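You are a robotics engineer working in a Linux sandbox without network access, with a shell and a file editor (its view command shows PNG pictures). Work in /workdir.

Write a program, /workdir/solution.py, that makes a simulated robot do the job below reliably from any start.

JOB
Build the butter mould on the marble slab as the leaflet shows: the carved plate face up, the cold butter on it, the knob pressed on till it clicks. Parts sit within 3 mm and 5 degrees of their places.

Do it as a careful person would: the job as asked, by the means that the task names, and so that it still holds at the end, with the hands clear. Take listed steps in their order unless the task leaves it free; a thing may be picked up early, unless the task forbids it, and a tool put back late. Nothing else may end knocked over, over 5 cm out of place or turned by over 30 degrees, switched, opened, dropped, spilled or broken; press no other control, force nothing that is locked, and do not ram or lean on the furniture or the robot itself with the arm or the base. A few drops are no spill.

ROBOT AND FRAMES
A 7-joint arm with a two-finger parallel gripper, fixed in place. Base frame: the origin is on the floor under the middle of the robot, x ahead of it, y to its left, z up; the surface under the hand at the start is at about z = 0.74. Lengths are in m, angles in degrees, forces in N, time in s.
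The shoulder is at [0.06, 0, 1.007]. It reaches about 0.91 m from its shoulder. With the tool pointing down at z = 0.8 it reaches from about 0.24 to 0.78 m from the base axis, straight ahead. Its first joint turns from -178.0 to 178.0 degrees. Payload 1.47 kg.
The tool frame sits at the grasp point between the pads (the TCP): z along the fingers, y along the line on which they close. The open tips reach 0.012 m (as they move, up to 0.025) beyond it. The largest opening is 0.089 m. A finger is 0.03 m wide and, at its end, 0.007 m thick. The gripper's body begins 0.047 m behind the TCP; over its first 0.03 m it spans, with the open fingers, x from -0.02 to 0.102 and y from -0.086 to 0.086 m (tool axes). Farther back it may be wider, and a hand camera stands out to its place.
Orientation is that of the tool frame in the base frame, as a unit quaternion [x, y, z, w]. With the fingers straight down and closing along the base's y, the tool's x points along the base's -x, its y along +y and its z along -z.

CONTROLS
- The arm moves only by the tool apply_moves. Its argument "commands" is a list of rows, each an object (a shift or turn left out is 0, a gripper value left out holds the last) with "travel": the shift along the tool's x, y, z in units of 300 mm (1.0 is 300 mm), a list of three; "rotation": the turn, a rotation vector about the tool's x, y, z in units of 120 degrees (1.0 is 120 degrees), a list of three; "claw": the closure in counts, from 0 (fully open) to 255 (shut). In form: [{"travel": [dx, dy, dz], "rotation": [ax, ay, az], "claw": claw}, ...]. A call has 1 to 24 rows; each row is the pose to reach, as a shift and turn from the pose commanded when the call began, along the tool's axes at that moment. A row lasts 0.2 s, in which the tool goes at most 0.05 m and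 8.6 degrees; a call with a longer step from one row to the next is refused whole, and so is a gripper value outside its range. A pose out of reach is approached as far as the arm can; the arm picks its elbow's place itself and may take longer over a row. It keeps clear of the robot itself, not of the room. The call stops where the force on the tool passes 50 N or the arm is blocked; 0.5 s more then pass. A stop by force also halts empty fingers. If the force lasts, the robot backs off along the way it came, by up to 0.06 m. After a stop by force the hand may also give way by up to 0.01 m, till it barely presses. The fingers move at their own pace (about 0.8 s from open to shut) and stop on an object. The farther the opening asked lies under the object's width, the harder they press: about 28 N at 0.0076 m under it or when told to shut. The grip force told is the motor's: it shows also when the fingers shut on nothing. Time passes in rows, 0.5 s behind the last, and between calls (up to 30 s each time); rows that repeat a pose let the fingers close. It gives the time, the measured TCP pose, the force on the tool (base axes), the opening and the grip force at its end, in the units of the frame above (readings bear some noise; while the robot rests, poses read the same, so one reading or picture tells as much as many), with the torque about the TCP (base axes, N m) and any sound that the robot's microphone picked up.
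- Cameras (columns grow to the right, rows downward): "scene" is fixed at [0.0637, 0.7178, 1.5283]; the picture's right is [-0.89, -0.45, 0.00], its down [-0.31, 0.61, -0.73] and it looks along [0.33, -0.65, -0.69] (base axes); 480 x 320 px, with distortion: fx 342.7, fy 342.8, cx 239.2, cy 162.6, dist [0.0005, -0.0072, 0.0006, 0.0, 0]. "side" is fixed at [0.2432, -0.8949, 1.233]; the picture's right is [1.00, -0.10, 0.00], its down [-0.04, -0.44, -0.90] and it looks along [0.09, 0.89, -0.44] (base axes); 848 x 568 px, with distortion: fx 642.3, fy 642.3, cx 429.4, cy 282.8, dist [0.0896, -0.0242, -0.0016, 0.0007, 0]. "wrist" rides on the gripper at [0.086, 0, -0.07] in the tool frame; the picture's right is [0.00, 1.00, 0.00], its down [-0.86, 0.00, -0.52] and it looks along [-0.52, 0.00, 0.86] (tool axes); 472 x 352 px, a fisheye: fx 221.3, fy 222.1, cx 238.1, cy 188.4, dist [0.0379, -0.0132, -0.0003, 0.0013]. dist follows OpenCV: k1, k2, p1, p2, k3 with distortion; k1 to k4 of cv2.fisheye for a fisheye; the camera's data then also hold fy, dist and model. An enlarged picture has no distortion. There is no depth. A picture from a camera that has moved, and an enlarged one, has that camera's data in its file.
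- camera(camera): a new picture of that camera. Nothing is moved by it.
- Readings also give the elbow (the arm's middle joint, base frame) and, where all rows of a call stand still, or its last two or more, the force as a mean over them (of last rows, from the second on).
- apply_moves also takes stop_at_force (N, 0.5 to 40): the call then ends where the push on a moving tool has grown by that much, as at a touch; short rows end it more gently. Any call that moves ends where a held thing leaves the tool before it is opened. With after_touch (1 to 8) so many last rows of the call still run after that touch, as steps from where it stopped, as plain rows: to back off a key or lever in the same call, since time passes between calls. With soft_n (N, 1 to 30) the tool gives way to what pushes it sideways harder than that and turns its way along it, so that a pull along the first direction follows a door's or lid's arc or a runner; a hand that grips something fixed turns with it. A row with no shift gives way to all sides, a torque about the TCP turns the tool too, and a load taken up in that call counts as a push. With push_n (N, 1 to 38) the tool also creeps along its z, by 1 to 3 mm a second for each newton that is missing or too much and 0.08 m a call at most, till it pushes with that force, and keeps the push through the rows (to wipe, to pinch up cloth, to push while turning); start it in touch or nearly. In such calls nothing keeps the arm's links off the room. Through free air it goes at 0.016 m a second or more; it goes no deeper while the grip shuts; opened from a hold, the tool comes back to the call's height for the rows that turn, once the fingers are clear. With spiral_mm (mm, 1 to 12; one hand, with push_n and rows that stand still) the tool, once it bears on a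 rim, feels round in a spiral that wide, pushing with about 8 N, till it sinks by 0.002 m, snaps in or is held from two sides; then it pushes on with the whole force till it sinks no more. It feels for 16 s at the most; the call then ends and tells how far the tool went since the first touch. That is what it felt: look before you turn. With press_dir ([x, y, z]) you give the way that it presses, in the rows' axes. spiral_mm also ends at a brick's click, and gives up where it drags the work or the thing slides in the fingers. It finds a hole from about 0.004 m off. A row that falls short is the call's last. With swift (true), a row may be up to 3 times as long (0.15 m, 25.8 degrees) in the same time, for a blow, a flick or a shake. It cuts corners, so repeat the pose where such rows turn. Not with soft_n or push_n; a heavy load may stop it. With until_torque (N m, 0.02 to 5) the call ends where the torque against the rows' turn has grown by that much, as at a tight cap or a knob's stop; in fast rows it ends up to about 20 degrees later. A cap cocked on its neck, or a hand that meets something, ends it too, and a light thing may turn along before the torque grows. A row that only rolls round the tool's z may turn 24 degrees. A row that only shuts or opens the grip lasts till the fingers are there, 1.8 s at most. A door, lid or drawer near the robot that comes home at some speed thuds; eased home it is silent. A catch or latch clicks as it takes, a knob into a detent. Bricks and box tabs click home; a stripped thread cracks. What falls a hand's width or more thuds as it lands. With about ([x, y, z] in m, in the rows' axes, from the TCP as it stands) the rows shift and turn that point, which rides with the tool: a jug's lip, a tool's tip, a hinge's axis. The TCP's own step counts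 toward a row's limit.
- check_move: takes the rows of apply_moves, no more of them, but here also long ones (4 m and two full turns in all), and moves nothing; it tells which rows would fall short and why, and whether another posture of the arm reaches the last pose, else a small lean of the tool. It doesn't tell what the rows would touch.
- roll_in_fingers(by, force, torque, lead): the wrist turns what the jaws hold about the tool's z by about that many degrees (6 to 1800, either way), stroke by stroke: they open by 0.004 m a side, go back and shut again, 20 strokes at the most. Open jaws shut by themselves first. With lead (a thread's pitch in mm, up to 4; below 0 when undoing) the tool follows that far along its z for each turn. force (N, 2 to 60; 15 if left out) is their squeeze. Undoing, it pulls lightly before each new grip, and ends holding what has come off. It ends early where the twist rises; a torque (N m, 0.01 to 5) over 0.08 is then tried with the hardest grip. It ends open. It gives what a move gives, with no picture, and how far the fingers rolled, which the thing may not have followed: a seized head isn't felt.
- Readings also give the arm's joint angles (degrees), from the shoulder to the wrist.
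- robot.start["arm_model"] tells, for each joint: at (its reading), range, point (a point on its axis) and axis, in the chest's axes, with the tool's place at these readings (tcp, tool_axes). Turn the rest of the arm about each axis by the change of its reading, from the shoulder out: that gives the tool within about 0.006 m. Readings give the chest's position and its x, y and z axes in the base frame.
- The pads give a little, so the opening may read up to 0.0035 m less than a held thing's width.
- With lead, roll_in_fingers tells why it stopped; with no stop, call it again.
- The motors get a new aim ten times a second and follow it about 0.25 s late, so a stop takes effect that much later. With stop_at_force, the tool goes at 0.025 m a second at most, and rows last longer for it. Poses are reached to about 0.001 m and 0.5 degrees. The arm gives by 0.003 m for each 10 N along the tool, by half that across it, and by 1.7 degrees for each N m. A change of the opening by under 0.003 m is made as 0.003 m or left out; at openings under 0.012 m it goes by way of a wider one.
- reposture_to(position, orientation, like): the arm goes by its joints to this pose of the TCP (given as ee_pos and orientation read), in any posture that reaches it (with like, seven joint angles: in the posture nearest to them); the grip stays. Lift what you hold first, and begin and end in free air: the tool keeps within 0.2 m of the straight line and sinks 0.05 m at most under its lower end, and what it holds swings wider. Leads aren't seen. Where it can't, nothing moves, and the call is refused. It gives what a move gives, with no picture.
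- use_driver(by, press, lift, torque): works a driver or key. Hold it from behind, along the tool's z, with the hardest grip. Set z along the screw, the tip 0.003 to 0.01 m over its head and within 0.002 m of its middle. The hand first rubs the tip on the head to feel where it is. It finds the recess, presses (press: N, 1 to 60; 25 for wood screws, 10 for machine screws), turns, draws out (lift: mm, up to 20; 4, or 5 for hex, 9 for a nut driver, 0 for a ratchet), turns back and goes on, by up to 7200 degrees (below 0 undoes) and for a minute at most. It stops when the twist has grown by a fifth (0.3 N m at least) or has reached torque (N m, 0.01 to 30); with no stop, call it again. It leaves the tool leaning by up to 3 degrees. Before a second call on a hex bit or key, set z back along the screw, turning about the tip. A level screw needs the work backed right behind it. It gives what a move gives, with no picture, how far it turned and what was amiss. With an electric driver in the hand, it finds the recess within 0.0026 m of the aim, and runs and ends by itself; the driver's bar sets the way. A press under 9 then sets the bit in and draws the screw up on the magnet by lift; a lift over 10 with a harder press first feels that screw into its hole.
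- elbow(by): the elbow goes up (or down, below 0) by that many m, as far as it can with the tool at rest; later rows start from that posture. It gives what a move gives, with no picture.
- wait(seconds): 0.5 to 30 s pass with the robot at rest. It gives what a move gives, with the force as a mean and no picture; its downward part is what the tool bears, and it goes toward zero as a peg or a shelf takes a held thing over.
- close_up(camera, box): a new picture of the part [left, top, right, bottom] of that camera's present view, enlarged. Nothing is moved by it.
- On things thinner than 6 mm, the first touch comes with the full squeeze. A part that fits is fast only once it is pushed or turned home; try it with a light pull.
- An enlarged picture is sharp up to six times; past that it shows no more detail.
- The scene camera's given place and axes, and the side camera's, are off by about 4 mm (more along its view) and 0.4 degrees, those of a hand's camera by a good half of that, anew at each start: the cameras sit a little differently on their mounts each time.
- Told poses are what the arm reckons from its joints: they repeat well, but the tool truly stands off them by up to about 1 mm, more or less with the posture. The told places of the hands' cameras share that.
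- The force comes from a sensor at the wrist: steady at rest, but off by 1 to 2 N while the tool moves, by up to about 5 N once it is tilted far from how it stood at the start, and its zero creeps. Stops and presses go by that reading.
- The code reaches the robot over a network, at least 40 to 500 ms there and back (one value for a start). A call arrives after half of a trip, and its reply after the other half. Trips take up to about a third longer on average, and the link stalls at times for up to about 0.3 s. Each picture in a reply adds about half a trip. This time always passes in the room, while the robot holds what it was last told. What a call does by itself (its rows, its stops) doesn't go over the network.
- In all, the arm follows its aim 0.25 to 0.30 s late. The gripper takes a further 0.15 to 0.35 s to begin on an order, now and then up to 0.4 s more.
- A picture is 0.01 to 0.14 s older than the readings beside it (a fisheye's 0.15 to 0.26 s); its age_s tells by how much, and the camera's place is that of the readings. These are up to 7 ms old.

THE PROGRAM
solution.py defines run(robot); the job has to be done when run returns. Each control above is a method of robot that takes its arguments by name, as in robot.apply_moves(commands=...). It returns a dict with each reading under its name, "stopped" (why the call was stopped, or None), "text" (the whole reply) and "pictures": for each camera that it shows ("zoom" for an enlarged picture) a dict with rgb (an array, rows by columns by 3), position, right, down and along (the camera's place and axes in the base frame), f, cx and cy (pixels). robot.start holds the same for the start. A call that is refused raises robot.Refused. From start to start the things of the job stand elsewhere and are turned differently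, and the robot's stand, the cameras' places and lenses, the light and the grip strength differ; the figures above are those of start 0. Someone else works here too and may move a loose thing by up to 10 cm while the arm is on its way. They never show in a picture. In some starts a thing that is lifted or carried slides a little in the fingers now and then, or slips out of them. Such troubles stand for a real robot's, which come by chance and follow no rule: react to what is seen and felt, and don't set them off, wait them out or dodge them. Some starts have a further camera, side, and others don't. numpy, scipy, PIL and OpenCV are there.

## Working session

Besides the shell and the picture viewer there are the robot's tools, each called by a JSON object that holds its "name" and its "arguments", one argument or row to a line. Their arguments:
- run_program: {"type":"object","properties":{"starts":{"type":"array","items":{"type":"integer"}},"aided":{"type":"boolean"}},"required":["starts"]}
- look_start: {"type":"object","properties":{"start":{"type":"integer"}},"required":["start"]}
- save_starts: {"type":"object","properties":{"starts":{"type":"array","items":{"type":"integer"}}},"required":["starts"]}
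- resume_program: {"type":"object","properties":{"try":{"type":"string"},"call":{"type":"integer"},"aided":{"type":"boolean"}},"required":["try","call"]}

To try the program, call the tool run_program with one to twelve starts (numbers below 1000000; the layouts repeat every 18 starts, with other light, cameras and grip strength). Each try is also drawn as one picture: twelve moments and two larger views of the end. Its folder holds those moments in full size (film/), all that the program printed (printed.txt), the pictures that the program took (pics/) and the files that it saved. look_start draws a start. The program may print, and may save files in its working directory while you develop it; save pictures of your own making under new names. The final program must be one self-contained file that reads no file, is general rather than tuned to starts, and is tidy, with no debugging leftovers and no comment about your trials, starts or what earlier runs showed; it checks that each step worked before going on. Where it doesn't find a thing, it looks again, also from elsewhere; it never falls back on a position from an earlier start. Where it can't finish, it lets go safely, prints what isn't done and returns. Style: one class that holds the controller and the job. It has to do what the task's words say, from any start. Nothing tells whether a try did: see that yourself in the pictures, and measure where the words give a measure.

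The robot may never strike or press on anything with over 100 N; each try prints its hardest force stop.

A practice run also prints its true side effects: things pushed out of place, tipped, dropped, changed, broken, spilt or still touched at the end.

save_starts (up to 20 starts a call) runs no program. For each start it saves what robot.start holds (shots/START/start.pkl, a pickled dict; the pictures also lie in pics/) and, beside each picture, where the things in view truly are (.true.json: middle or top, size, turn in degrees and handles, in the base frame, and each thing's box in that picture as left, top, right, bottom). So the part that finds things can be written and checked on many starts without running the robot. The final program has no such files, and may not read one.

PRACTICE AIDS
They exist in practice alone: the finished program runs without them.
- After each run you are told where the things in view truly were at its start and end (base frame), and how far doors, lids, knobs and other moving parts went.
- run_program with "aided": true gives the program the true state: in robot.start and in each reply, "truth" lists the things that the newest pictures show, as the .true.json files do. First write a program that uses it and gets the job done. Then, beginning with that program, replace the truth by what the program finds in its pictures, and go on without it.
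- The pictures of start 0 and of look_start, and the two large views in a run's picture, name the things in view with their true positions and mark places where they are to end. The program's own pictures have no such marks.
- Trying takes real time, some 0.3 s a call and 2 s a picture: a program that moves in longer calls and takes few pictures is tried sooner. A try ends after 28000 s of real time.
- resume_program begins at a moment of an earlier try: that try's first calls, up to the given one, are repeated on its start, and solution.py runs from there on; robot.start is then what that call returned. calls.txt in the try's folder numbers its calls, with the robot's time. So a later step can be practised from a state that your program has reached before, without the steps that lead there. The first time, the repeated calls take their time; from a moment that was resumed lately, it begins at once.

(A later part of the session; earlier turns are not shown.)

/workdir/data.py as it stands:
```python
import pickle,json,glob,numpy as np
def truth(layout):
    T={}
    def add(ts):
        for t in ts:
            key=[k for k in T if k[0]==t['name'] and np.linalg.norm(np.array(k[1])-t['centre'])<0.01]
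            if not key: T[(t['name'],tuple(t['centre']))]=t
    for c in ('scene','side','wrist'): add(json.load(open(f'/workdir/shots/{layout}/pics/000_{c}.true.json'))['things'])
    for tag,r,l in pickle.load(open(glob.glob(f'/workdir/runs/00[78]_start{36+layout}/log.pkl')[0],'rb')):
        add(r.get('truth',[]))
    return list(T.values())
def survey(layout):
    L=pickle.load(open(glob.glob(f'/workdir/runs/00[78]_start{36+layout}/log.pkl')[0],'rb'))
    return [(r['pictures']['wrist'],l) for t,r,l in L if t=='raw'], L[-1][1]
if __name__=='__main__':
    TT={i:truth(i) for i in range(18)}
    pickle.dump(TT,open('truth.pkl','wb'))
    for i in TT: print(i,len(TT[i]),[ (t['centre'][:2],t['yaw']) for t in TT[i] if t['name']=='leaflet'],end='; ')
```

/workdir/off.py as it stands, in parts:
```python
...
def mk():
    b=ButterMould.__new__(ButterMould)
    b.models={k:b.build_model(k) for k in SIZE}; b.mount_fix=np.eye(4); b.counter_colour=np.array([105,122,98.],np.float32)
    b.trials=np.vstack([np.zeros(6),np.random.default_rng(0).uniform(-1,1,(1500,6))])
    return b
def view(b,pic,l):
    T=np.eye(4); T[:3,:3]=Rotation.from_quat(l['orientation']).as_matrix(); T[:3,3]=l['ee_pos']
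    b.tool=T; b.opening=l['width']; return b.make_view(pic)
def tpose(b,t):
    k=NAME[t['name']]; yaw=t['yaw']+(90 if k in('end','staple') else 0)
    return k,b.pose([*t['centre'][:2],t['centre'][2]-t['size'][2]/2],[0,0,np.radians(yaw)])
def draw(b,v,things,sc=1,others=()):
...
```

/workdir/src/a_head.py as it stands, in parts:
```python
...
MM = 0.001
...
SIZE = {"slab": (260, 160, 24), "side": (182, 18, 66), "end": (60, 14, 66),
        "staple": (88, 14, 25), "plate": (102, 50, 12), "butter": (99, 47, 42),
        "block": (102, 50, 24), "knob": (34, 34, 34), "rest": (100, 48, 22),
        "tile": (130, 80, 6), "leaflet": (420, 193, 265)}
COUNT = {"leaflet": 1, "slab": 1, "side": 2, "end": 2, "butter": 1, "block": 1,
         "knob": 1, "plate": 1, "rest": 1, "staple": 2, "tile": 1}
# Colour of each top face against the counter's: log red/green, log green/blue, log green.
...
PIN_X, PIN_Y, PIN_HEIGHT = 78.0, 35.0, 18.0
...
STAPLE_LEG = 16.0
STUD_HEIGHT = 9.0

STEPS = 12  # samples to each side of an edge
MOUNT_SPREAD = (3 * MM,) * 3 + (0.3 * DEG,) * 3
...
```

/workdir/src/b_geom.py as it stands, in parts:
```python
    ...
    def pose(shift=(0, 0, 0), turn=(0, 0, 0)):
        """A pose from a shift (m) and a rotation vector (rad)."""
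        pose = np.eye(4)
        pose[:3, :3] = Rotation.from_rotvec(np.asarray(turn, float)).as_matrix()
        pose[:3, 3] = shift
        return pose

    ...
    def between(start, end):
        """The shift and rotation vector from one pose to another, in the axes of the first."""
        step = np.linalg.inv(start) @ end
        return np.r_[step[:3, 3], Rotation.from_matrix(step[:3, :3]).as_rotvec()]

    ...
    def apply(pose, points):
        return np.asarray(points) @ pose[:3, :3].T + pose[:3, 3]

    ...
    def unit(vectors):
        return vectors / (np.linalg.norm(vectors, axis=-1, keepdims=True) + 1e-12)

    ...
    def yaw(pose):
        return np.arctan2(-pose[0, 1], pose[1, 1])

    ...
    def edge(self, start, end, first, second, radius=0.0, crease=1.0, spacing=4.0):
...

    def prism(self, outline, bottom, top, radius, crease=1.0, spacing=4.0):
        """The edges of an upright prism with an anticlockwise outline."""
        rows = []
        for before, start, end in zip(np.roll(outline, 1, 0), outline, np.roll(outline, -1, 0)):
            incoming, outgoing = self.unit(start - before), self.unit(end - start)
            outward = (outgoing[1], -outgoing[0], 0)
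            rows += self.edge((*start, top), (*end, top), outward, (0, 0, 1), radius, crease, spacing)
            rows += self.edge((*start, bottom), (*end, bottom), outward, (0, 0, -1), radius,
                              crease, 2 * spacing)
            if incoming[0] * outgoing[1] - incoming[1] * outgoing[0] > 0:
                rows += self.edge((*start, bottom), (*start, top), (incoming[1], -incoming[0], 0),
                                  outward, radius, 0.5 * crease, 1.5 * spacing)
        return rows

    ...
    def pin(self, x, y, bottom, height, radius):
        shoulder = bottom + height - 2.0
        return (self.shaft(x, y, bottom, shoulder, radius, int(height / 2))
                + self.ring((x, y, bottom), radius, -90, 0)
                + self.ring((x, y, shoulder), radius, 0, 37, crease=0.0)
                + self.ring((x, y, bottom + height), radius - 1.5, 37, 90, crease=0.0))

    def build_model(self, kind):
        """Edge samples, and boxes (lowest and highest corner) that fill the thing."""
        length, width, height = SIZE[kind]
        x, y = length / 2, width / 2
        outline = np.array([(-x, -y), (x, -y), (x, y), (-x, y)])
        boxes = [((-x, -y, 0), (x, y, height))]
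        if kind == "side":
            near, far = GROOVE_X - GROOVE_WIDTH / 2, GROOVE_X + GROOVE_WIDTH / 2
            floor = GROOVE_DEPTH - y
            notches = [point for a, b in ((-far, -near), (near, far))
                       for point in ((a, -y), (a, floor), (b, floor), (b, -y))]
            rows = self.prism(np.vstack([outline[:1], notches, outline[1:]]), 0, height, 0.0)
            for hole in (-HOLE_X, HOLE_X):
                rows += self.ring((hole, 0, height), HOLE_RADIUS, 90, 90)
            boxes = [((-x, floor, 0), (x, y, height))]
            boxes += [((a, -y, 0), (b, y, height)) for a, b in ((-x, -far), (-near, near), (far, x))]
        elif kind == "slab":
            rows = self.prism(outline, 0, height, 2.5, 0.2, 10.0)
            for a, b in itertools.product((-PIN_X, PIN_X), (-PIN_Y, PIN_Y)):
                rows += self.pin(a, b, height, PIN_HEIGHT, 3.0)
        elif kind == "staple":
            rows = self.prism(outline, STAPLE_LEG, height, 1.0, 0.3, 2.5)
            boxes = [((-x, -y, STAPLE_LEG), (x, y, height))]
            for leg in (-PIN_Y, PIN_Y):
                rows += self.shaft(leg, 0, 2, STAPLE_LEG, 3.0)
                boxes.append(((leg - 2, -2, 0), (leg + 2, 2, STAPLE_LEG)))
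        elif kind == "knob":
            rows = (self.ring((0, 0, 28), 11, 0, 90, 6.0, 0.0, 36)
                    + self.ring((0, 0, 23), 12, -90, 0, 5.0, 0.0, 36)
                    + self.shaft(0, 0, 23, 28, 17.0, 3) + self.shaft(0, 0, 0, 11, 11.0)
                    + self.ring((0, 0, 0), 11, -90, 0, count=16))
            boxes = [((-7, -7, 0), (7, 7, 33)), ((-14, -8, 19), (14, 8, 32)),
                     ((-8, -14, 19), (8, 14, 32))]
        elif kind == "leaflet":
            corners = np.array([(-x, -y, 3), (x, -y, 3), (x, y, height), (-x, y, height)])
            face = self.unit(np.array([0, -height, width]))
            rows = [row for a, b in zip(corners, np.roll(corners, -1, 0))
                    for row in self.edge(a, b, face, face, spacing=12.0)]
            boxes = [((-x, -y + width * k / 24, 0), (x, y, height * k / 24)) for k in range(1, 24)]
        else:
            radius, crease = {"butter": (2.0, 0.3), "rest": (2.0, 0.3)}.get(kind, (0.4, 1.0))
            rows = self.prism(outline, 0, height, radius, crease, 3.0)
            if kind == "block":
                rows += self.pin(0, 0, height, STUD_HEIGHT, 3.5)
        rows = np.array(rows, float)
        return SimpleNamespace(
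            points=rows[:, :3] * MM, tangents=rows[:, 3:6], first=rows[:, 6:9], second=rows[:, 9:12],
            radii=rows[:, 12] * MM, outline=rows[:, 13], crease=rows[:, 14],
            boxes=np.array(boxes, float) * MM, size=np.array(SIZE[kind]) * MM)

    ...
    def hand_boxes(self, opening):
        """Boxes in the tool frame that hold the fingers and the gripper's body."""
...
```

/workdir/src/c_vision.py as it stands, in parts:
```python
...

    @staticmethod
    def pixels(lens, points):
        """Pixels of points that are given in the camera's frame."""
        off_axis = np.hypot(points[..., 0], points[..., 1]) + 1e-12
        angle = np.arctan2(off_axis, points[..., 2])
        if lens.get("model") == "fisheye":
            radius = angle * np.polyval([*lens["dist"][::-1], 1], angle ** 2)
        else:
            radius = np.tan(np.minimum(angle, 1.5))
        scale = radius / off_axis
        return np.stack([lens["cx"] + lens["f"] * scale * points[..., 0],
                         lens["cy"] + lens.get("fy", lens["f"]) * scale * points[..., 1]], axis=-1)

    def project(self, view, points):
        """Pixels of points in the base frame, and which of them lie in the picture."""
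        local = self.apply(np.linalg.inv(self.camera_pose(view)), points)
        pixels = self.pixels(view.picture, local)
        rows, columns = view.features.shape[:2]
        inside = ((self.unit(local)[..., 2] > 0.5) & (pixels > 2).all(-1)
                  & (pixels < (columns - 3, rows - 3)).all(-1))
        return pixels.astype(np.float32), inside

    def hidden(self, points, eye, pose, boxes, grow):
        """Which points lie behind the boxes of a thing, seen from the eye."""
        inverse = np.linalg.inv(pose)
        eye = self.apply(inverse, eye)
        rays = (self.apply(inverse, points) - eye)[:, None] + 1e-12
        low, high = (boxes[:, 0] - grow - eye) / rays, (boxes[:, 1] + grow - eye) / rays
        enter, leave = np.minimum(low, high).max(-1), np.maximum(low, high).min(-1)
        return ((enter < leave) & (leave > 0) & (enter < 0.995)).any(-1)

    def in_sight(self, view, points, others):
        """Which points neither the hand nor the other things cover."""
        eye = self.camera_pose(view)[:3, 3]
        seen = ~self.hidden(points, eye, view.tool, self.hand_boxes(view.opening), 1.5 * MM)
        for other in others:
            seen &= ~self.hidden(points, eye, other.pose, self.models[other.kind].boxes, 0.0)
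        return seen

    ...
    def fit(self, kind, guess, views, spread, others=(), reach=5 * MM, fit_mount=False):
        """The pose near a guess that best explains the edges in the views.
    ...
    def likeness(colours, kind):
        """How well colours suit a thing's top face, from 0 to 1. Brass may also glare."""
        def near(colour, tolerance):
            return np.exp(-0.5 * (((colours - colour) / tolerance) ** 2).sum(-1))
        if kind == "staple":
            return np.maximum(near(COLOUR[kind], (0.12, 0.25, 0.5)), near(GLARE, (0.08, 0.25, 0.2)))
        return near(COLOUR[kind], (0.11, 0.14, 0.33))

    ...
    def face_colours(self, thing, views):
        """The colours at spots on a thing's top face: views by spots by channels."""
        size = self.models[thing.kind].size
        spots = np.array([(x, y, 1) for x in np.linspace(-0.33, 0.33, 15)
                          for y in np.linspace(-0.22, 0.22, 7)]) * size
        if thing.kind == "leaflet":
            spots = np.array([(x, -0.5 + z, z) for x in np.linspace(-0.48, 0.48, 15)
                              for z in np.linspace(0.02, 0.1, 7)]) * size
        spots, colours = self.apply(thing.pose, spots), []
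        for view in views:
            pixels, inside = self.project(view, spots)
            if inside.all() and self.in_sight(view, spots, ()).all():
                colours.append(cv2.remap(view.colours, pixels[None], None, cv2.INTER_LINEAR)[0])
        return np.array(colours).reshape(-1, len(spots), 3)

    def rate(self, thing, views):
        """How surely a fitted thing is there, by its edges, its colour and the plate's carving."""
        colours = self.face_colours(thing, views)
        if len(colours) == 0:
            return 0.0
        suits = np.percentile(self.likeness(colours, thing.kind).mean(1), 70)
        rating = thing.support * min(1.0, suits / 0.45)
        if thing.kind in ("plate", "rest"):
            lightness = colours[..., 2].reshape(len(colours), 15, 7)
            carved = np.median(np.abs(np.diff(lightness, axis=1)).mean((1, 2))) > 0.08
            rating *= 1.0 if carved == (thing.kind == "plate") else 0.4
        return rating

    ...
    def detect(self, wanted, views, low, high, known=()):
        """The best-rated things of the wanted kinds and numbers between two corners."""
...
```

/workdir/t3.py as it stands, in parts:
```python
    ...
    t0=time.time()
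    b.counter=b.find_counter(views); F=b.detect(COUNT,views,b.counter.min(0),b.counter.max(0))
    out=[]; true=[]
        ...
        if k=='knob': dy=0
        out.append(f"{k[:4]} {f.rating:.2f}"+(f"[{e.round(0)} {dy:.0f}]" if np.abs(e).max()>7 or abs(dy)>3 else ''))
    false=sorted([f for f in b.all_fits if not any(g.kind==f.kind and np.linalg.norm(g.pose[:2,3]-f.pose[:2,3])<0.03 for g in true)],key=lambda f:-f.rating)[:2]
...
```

View /workdir/v/a.png

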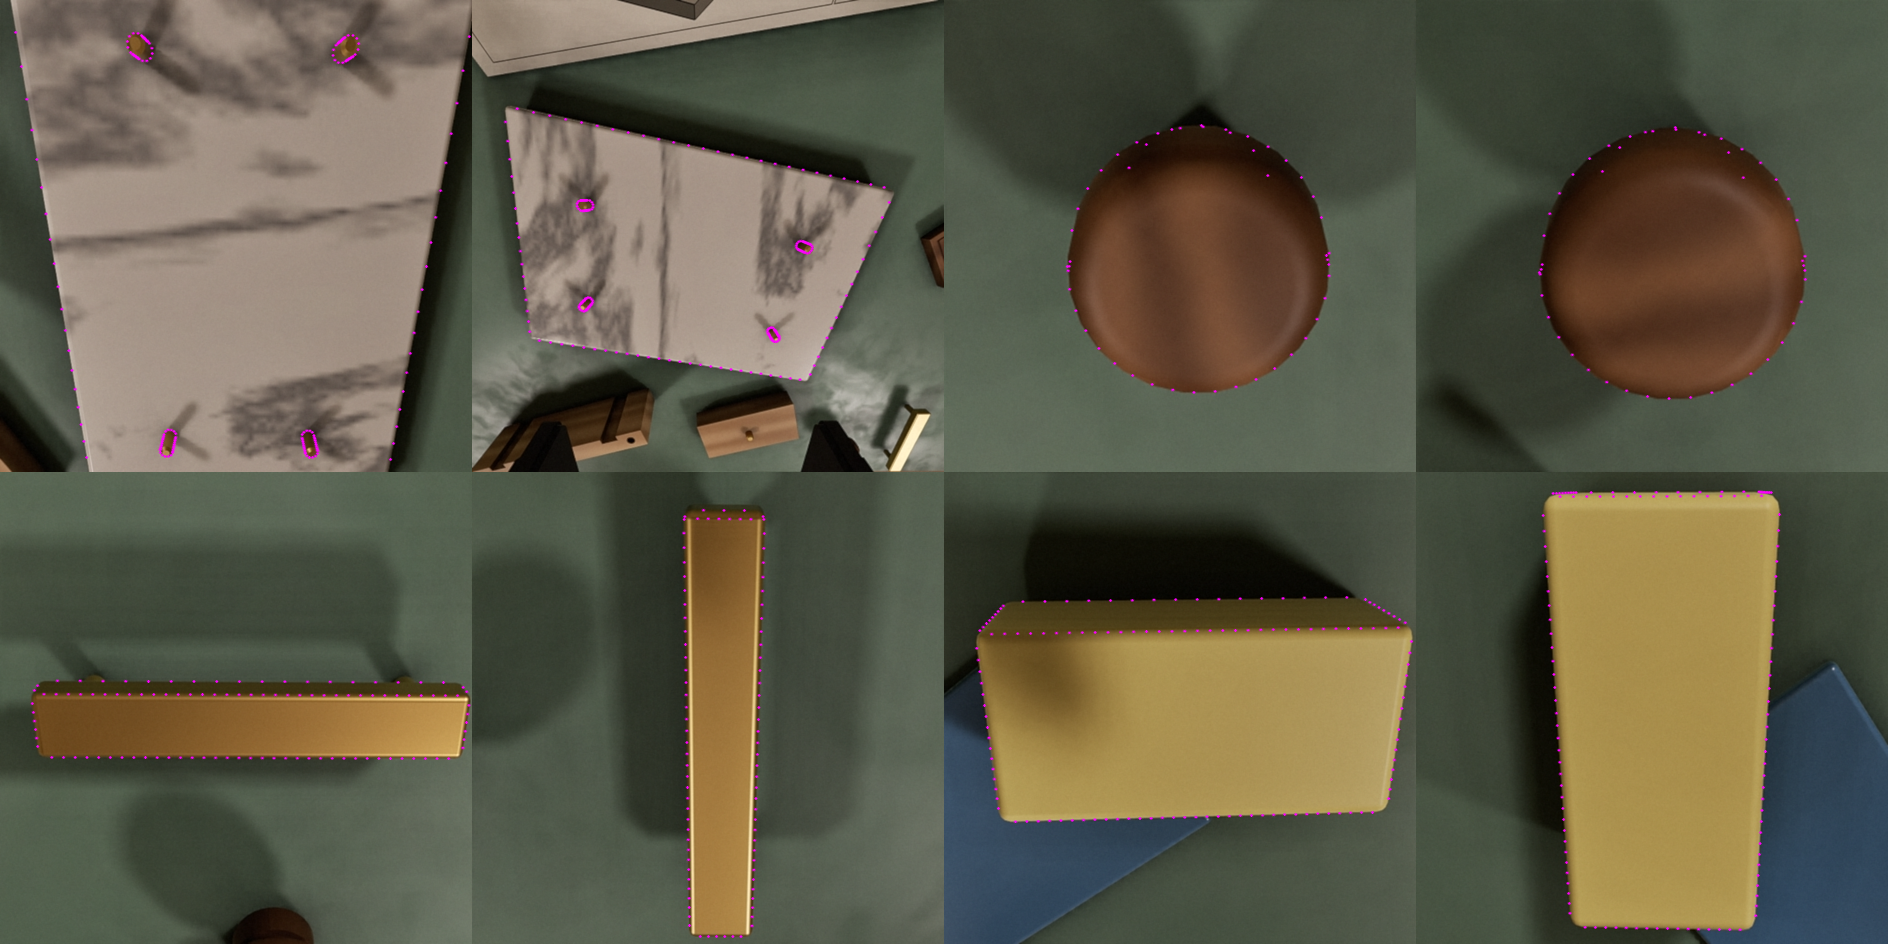

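```bash
cd /workdir; cat > t5.py <<'EOF'
from off import *
import data
np.set_printoptions(precision=1,suppress=True,linewidth=150)
TT=pickle.load(open('truth.pkl','rb'))
ims=[]
for i in (0,2,9,11,13,14):
    b=mk(); V,_=data.survey(i); views=[view(b,p,l) for p,l in V]
    T=dict(tpose(b,t) for t in TT[i])
    f=b.fit('slab',T['slab'],views,(10,10,.3,.1,.1,3),fit_mount=True)
    f=b.fit('slab',T['slab'],views,(10,10,.3,.1,.1,3),fit_mount=True)
    g=b.fit('leaflet',T['leaflet'],views,(10,10,10,3,.3,3),reach=.012)
    print(i,b.between(np.eye(4),b.mount_fix)/np.repeat([MM,DEG],3),g.support,b.between(T['leaflet'],g.pose)/np.repeat([MM,DEG],3))
    if i in (0,9,13): ims.append(draw(b,views[3],[SimpleNamespace(kind='leaflet',pose=T['leaflet'])],1))
z=cv2.imread('runs/002_start0/pics/001_zoom.png'); import json; j=json.load(open('runs/002_start0/pics/001_zoom.json')); j['rgb']=z[...,::-1]
b=mk(); v=view(b,j,dict(orientation=[0,1,0,0],ee_pos=[0,0,3],width=.08))
T=dict(tpose(b,t) for t in TT[0])
z=draw(b,v,[SimpleNamespace(kind='leaflet',pose=T['leaflet'])],1)
ims.append(cv2.resize(z,None,fx=352/572,fy=352/572,interpolation=cv2.INTER_AREA))
cv2.imwrite('v/a.png',np.hstack(ims))
EOF
python3 t5.py
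```

```text
0 [-0.7 -2.8 -2.1  0.2 -0.1 -0.1] 0.8214450039662918 [-1.  -1.  11.1  6.  -0.1  0.6]
2 [-0.8 -0.5 -0.1  0.3 -0.1  0.2] 0.7428914068565213 [ 3.3 -1.6  3.1  2.7  0.   0.1]
9 [ 1.4  0.1 -6.6 -0.1  0.  -0.2] 0.8164573664771141 [-2.4  1.7  8.8  6.4  0.   0.1]
11 [-0.7  0.9 -1.2  0.   0.1  0.1] 0.8411552043578461 [-0.6 -2.4  8.9  5.5 -0.   0.3]
13 [ 1.7  1.2  3.2 -0.2 -0.1  0. ] 0.8362604276508735 [ 2.6 -0.3 10.3  6.2 -0.  -0.4]
14 [-0.9 -1.2  1.8 -0.2  0.  -0.1] 0.7739745705958572 [-3.2 -0.2  9.6  5.2 -0.  -0.2]
```

View /workdir/v/a.png

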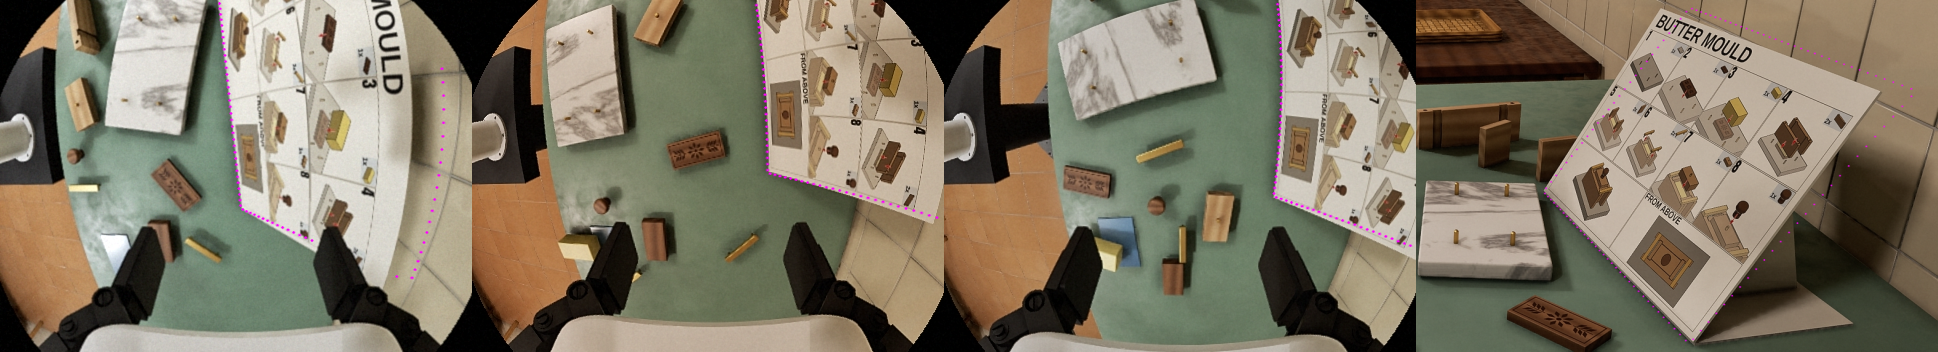

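```bash
cd /workdir; python3 - <<'EOF'
s=open('src/b_geom.py').read()
a=s.index('        elif kind == "leaflet":'); b=s.index('        else:\n            radius, crease')
s=s[:a]+'''        elif kind == "leaflet":
            corners = np.array([(-x, -y, 5), (x, -y, 5), (x, LEAFLET_RUN - y, height),
                                (-x, LEAFLET_RUN - y, height)])
            face = self.unit(np.array([0, 5 - height, LEAFLET_RUN]))
            rows = [row for a, b in zip(corners, np.roll(corners, -1, 0))
                    for row in self.edge(a, b, face, face, spacing=12.0)]
            boxes = [((-x, LEAFLET_RUN * k / 16 - y, 0), (x, y, height * k / 16)) for k in range(1, 16)]
            bulk = [((-x - 5, LEAFLET_RUN * (k - 1.5) / 16 - y, 0), (x + 5, y, 5 + height * k / 16))
                    for k in range(1, 17)]
'''+s[b:]
s=s.replace('''        boxes = [((-x, -y, 0), (x, y, height))]
        if kind == "side":''','''        boxes = [((-x, -y, 0), (x, y, height))]
        bulk = list(boxes)
        if kind == "side":''')
s=s.replace('''                rows += self.pin(a, b, height, PIN_HEIGHT, 3.0)
''','''                rows += self.pin(a, b, height, PIN_HEIGHT, 3.0)
                bulk.append(((a - 3, b - 3, 0), (a + 3, b + 3, height + PIN_HEIGHT)))
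''')
s=s.replace('''                rows += self.pin(0, 0, height, STUD_HEIGHT, 3.5)
''','''                rows += self.pin(0, 0, height, STUD_HEIGHT, 3.5)
                bulk.append(((-3.5, -3.5, 0), (3.5, 3.5, height + STUD_HEIGHT)))
''')
s=s.replace('''boxes=np.array(boxes, float) * MM, size=np.array(SIZE[kind]) * MM)''','''boxes=np.array(boxes, float) * MM, bulk=np.array(bulk, float) * MM,
            size=np.array(SIZE[kind]) * MM)

    def build_mould(self):
        """One model of the slab with the parts on it, in the slab's frame."""
        members = [(self.models["slab"], np.eye(4))]
        members += [(self.models[part.kind], part.seat) for part in self.built]
        mould = SimpleNamespace(size=self.models["slab"].size)
        mould.points = np.vstack([self.apply(seat, model.points) for model, seat in members])
        for name in ("tangents", "first", "second"):
            setattr(mould, name, np.vstack([getattr(model, name) @ seat[:3, :3].T for model, seat in members]))
        for name in ("radii", "outline", "crease"):
            setattr(mould, name, np.concatenate([getattr(model, name) for model, _ in members]))
        for name in ("boxes", "bulk"):
            setattr(mould, name, np.vstack([np.sort(self.apply(seat, getattr(model, name)), axis=1)
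                                            for model, seat in members]))
        self.models["mould"] = mould''')
s=s.replace('"""Edge samples, and boxes (lowest and highest corner) that fill the thing."""','"""Edge samples, boxes (lowest and highest corner) that fill the thing and its bulk."""')
s+='''    @staticmethod
    def skin(boxes, spacing):
        """Points on the faces of boxes."""
        points = []
        for low, high in boxes:
            axes = [np.linspace(a, b, 2 + int((b - a) / spacing)) for a, b in zip(low, high)]
            grid = np.stack(np.meshgrid(*axes), axis=-1).reshape(-1, 3)
            points.append(grid[(np.isclose(grid, low) | np.isclose(grid, high)).any(1)])
        return np.vstack(points)

    def hand_points(self, opening):
        """Points in the tool frame on the fingers, and points on the rest of the hand."""
        key = round(opening / MM)
        if key not in self.hand_skins:
            boxes = self.hand_boxes(key * MM)
            body = np.array([((-20, -50, -77), (104, 50, -47)), ((-42, -62, -150), (108, 62, -77)),
                             ((-60, -60, -320), (60, 60, -150))]) * MM
            self.hand_skins[key] = (self.skin(boxes[[0, 1, 2, 3, 5, 6, 7, 8]], 6 * MM),
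                                    np.vstack([self.skin([*boxes[[4, 9]], body[0]], 13 * MM),
                                               self.skin(body[1:], 30 * MM)]))
        return self.hand_skins[key]

    def gap(self, points, things):
        """The least distance from points in the base frame to things; below 0 inside one."""
        least = 0.1
        for thing in things:
            boxes = self.models[thing.kind].bulk
            local = self.apply(np.linalg.inv(thing.pose), points)
            local = local[((local > boxes[:, 0].min(0) - least) & (local < boxes[:, 1].max(0) + least)).all(1)]
            if len(local):
                beyond = np.maximum(boxes[:, 0] - local[:, None], local[:, None] - boxes[:, 1])
                distance = np.linalg.norm(np.maximum(beyond, 0), axis=-1) + np.minimum(beyond.max(-1), 0)
                least = min(least, distance.min())
                if least <= 0:
                    break
        return least

'''
open('src/b_geom.py','w').write(s)

s=open('src/c_vision.py').read()
s=s.replace('''            spots = np.array([(x, -0.5 + z, z) for x in''','''            spots = np.array([(x, -0.5 + z * LEAFLET_RUN * MM / size[1], z + 0.02) for x in''')
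s=s.replace('''            if inside.all() and self.in_sight(view, spots, ()).all():
                colours.append(cv2.remap(view.colours, pixels[None], None, cv2.INTER_LINEAR)[0])''','''            inside &= self.in_sight(view, spots, ())
            if inside.mean() > 0.5:
                seen = cv2.remap(view.colours, pixels[None], None, cv2.INTER_LINEAR)[0]
                colours.append(np.where(inside[:, None], seen, np.nan))''')
s=s.replace('''np.percentile(self.likeness(colours, thing.kind).mean(1), 70)''','''np.percentile(np.nanmean(self.likeness(colours, thing.kind), axis=1), 70)''')
s=s.replace('''np.median(np.abs(np.diff(lightness, axis=1)).mean((1, 2))) > 0.08''','''np.nanmean(np.abs(np.diff(lightness, axis=1))) > 0.08''')
open('src/c_vision.py','w').write(s)

s=open('src/a_head.py').read()
s=s.replace('STUD_HEIGHT = 9.0\n','STUD_HEIGHT = 9.0\nLEAFLET_RUN = 150.0\n')
s=s.replace('''COUNT = {"leaflet": 1, "slab": 1, "side": 2, "end": 2, "butter": 1, "block": 1,
         "knob": 1, "plate": 1, "rest": 1, "staple": 2, "tile": 1}''','''LOOSE = {"side": 2, "butter": 1, "block": 1, "end": 2, "plate": 1, "rest": 1, "tile": 1,
         "staple": 2, "knob": 1}
ORDER = ("plate", "butter", "side", "side", "end", "end", "staple", "staple", "block", "knob")''')
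open('src/a_head.py','w').write(s)

s=open('t3.py').read()
s=s.replace("F=b.detect(COUNT,views,b.counter.min(0),b.counter.max(0))","""lo,hi=b.counter.min(0),b.counter.max(0); F=b.detect({'slab':1,'leaflet':1},views,lo,hi)
    sl=[f for f in F if f.kind=='slab'][0]
    for _ in range(2): sl.pose=b.fit('slab',b.pose([*sl.pose[:2,3],.74],[0,0,b.yaw(sl.pose)]),views,(10,10,.3,.1,.1,3),fit_mount=True).pose
    F+=b.detect(LOOSE,views,lo,hi,F)""").replace("np.abs(e).max()>7","np.abs(e).max()>5")
open('t3.py','w').write(s)
EOF
export OMP_NUM_THREADS=1 OPENBLAS_NUM_THREADS=1; (python3 t3.py 0 1 2 3 4 5 6 7 8 > o1.txt 2>&1 &  python3 t3.py 9 10 11 12 13 14 15 16 17 > o2.txt 2>&1; wait); cat o1.txt o2.txt | sed 's/ 0\./ ./g'
```

```text
0 19s slab .69 side .83 end .81 stap .87 side .82 end .84 stap .82 plat .80 butt .84 bloc .82 knob .73 leaf .76 rest .79 tile .85 | false [('butter', .39), ('butter', .37)]
1 24s slab .84 side .72 end .66 stap .83 side .80 end .80 stap .83 plat .81 butt .76 bloc .71 knob .76 **tile MISSED rest .82 leaf .78 | false [('staple', .56), ('staple', .52)]
2 19s slab .66 side .77 end .80 stap .82 side .83 end .81 stap .83 plat .82 butt .92 bloc .80 knob .78 leaf .71 tile .87 rest .86 | false [('staple', .88), ('end', .39)]
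3 19s slab .72 side .85 end .87 stap .90 side .88 end .89 stap .86 plat .88 butt .89 bloc .84 knob .81 tile .88 rest .87 leaf .77 | false [('staple', .59), ('tile', .42)]
4 19s slab .82 side .82 end .75 stap .86 side .81 end .86 stap .83 plat .86 butt .86 bloc .86 knob .82 tile .88 rest .88 leaf .83 | false [('side', .37), ('plate', .31)]
5 19s slab .89 side .83 end .86 stap .85 side .85 end .88 stap .85 plat .79 butt .91 bloc .84 knob .80 tile .86 rest .88 leaf .91 | false [('butter', .42), ('staple', .4)]
6 20s slab .87 side .85 end .82 stap .85 side .81 end .87 stap .86 plat .81 butt .87 bloc .86 knob .83 leaf .85 tile .36 rest .86 | false [('staple', .58), ('butter', .4)]
7 19s slab .69 side .90 end .86 **staple MISSED side .85 end .87 stap .89 plat .85 butt .89 bloc .81 knob .82 tile .89 rest .84 leaf .67 | false [('staple', .84), ('tile', .5)]
8 18s slab .77 side .74 end .77 stap .87 side .76 end .76 stap .87 plat .67 butt .81 bloc .73 knob .62 leaf .75 rest .73 tile .84 | false [('end', .43), ('block', .4)]
9 19s slab .81 side .84 end .86 stap .86 side .77 end .86 stap .87 plat .82 butt .87 bloc .82 knob .83 leaf .61 tile .84 rest .86 | false [('end', .57), ('staple', .55)]
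10 18s slab .81 side .77 end .76 stap .83 side .77 end .80 stap .84 plat .82 butt .88 bloc .72 knob .75 tile .87 rest .82 leaf .70 | false [('staple', .82), ('side', .41)]
11 19s slab .87 side .85 end .80 stap .84 side .86 end .88 stap .89 plat .87 butt .92 bloc .86 knob .84 tile .90 rest .88 leaf .83 | false [('staple', .86), ('butter', .46)]
12 19s slab .76 side .71 end .67 stap .80 side .72 end .69 stap .80 plat .82 butt .88 bloc .78 knob .75 leaf .73 rest .81 tile .85 | false [('butter', .38), ('block', .33)]
13 17s slab .76 side .87 end .85 stap .88 side .88 end .87 stap .89 plat .87 butt .92 bloc .83 knob .83 tile .52 rest .89 leaf .74 | false [('block', .5), ('end', .5)]
14 20s slab .79 side .83 end .86 stap .87 side .83 end .86 stap .86 plat .84 butt .89 bloc .79 knob .80 leaf .67 rest .86 tile .68 | false [('staple', .74), ('staple', .52)]
15 20s slab .79 side .75 end .82 stap .81 side .81 end .86 stap .83[[2. 6. 2.] 1] plat .82 butt .83 bloc .81 knob .79 rest .81 tile .85 leaf .73 | false [('end', .42), ('knob', .37)]
16 20s slab .86 side .83 end .84 stap .84 side .85 end .86 stap .83 plat .84 butt .86 bloc .79 knob .77 tile .82 rest .80 leaf .84 | false [('side', .43), ('knob', .42)]
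17 19s slab .54 side .90 end .88 stap .89 side .80[[-1.  7.  .] 0] end .87 stap .86 plat .89 butt .86 bloc .84 knob .84 leaf .58 rest .86 tile .44 | false [('staple', .84), ('end', .45)]
```

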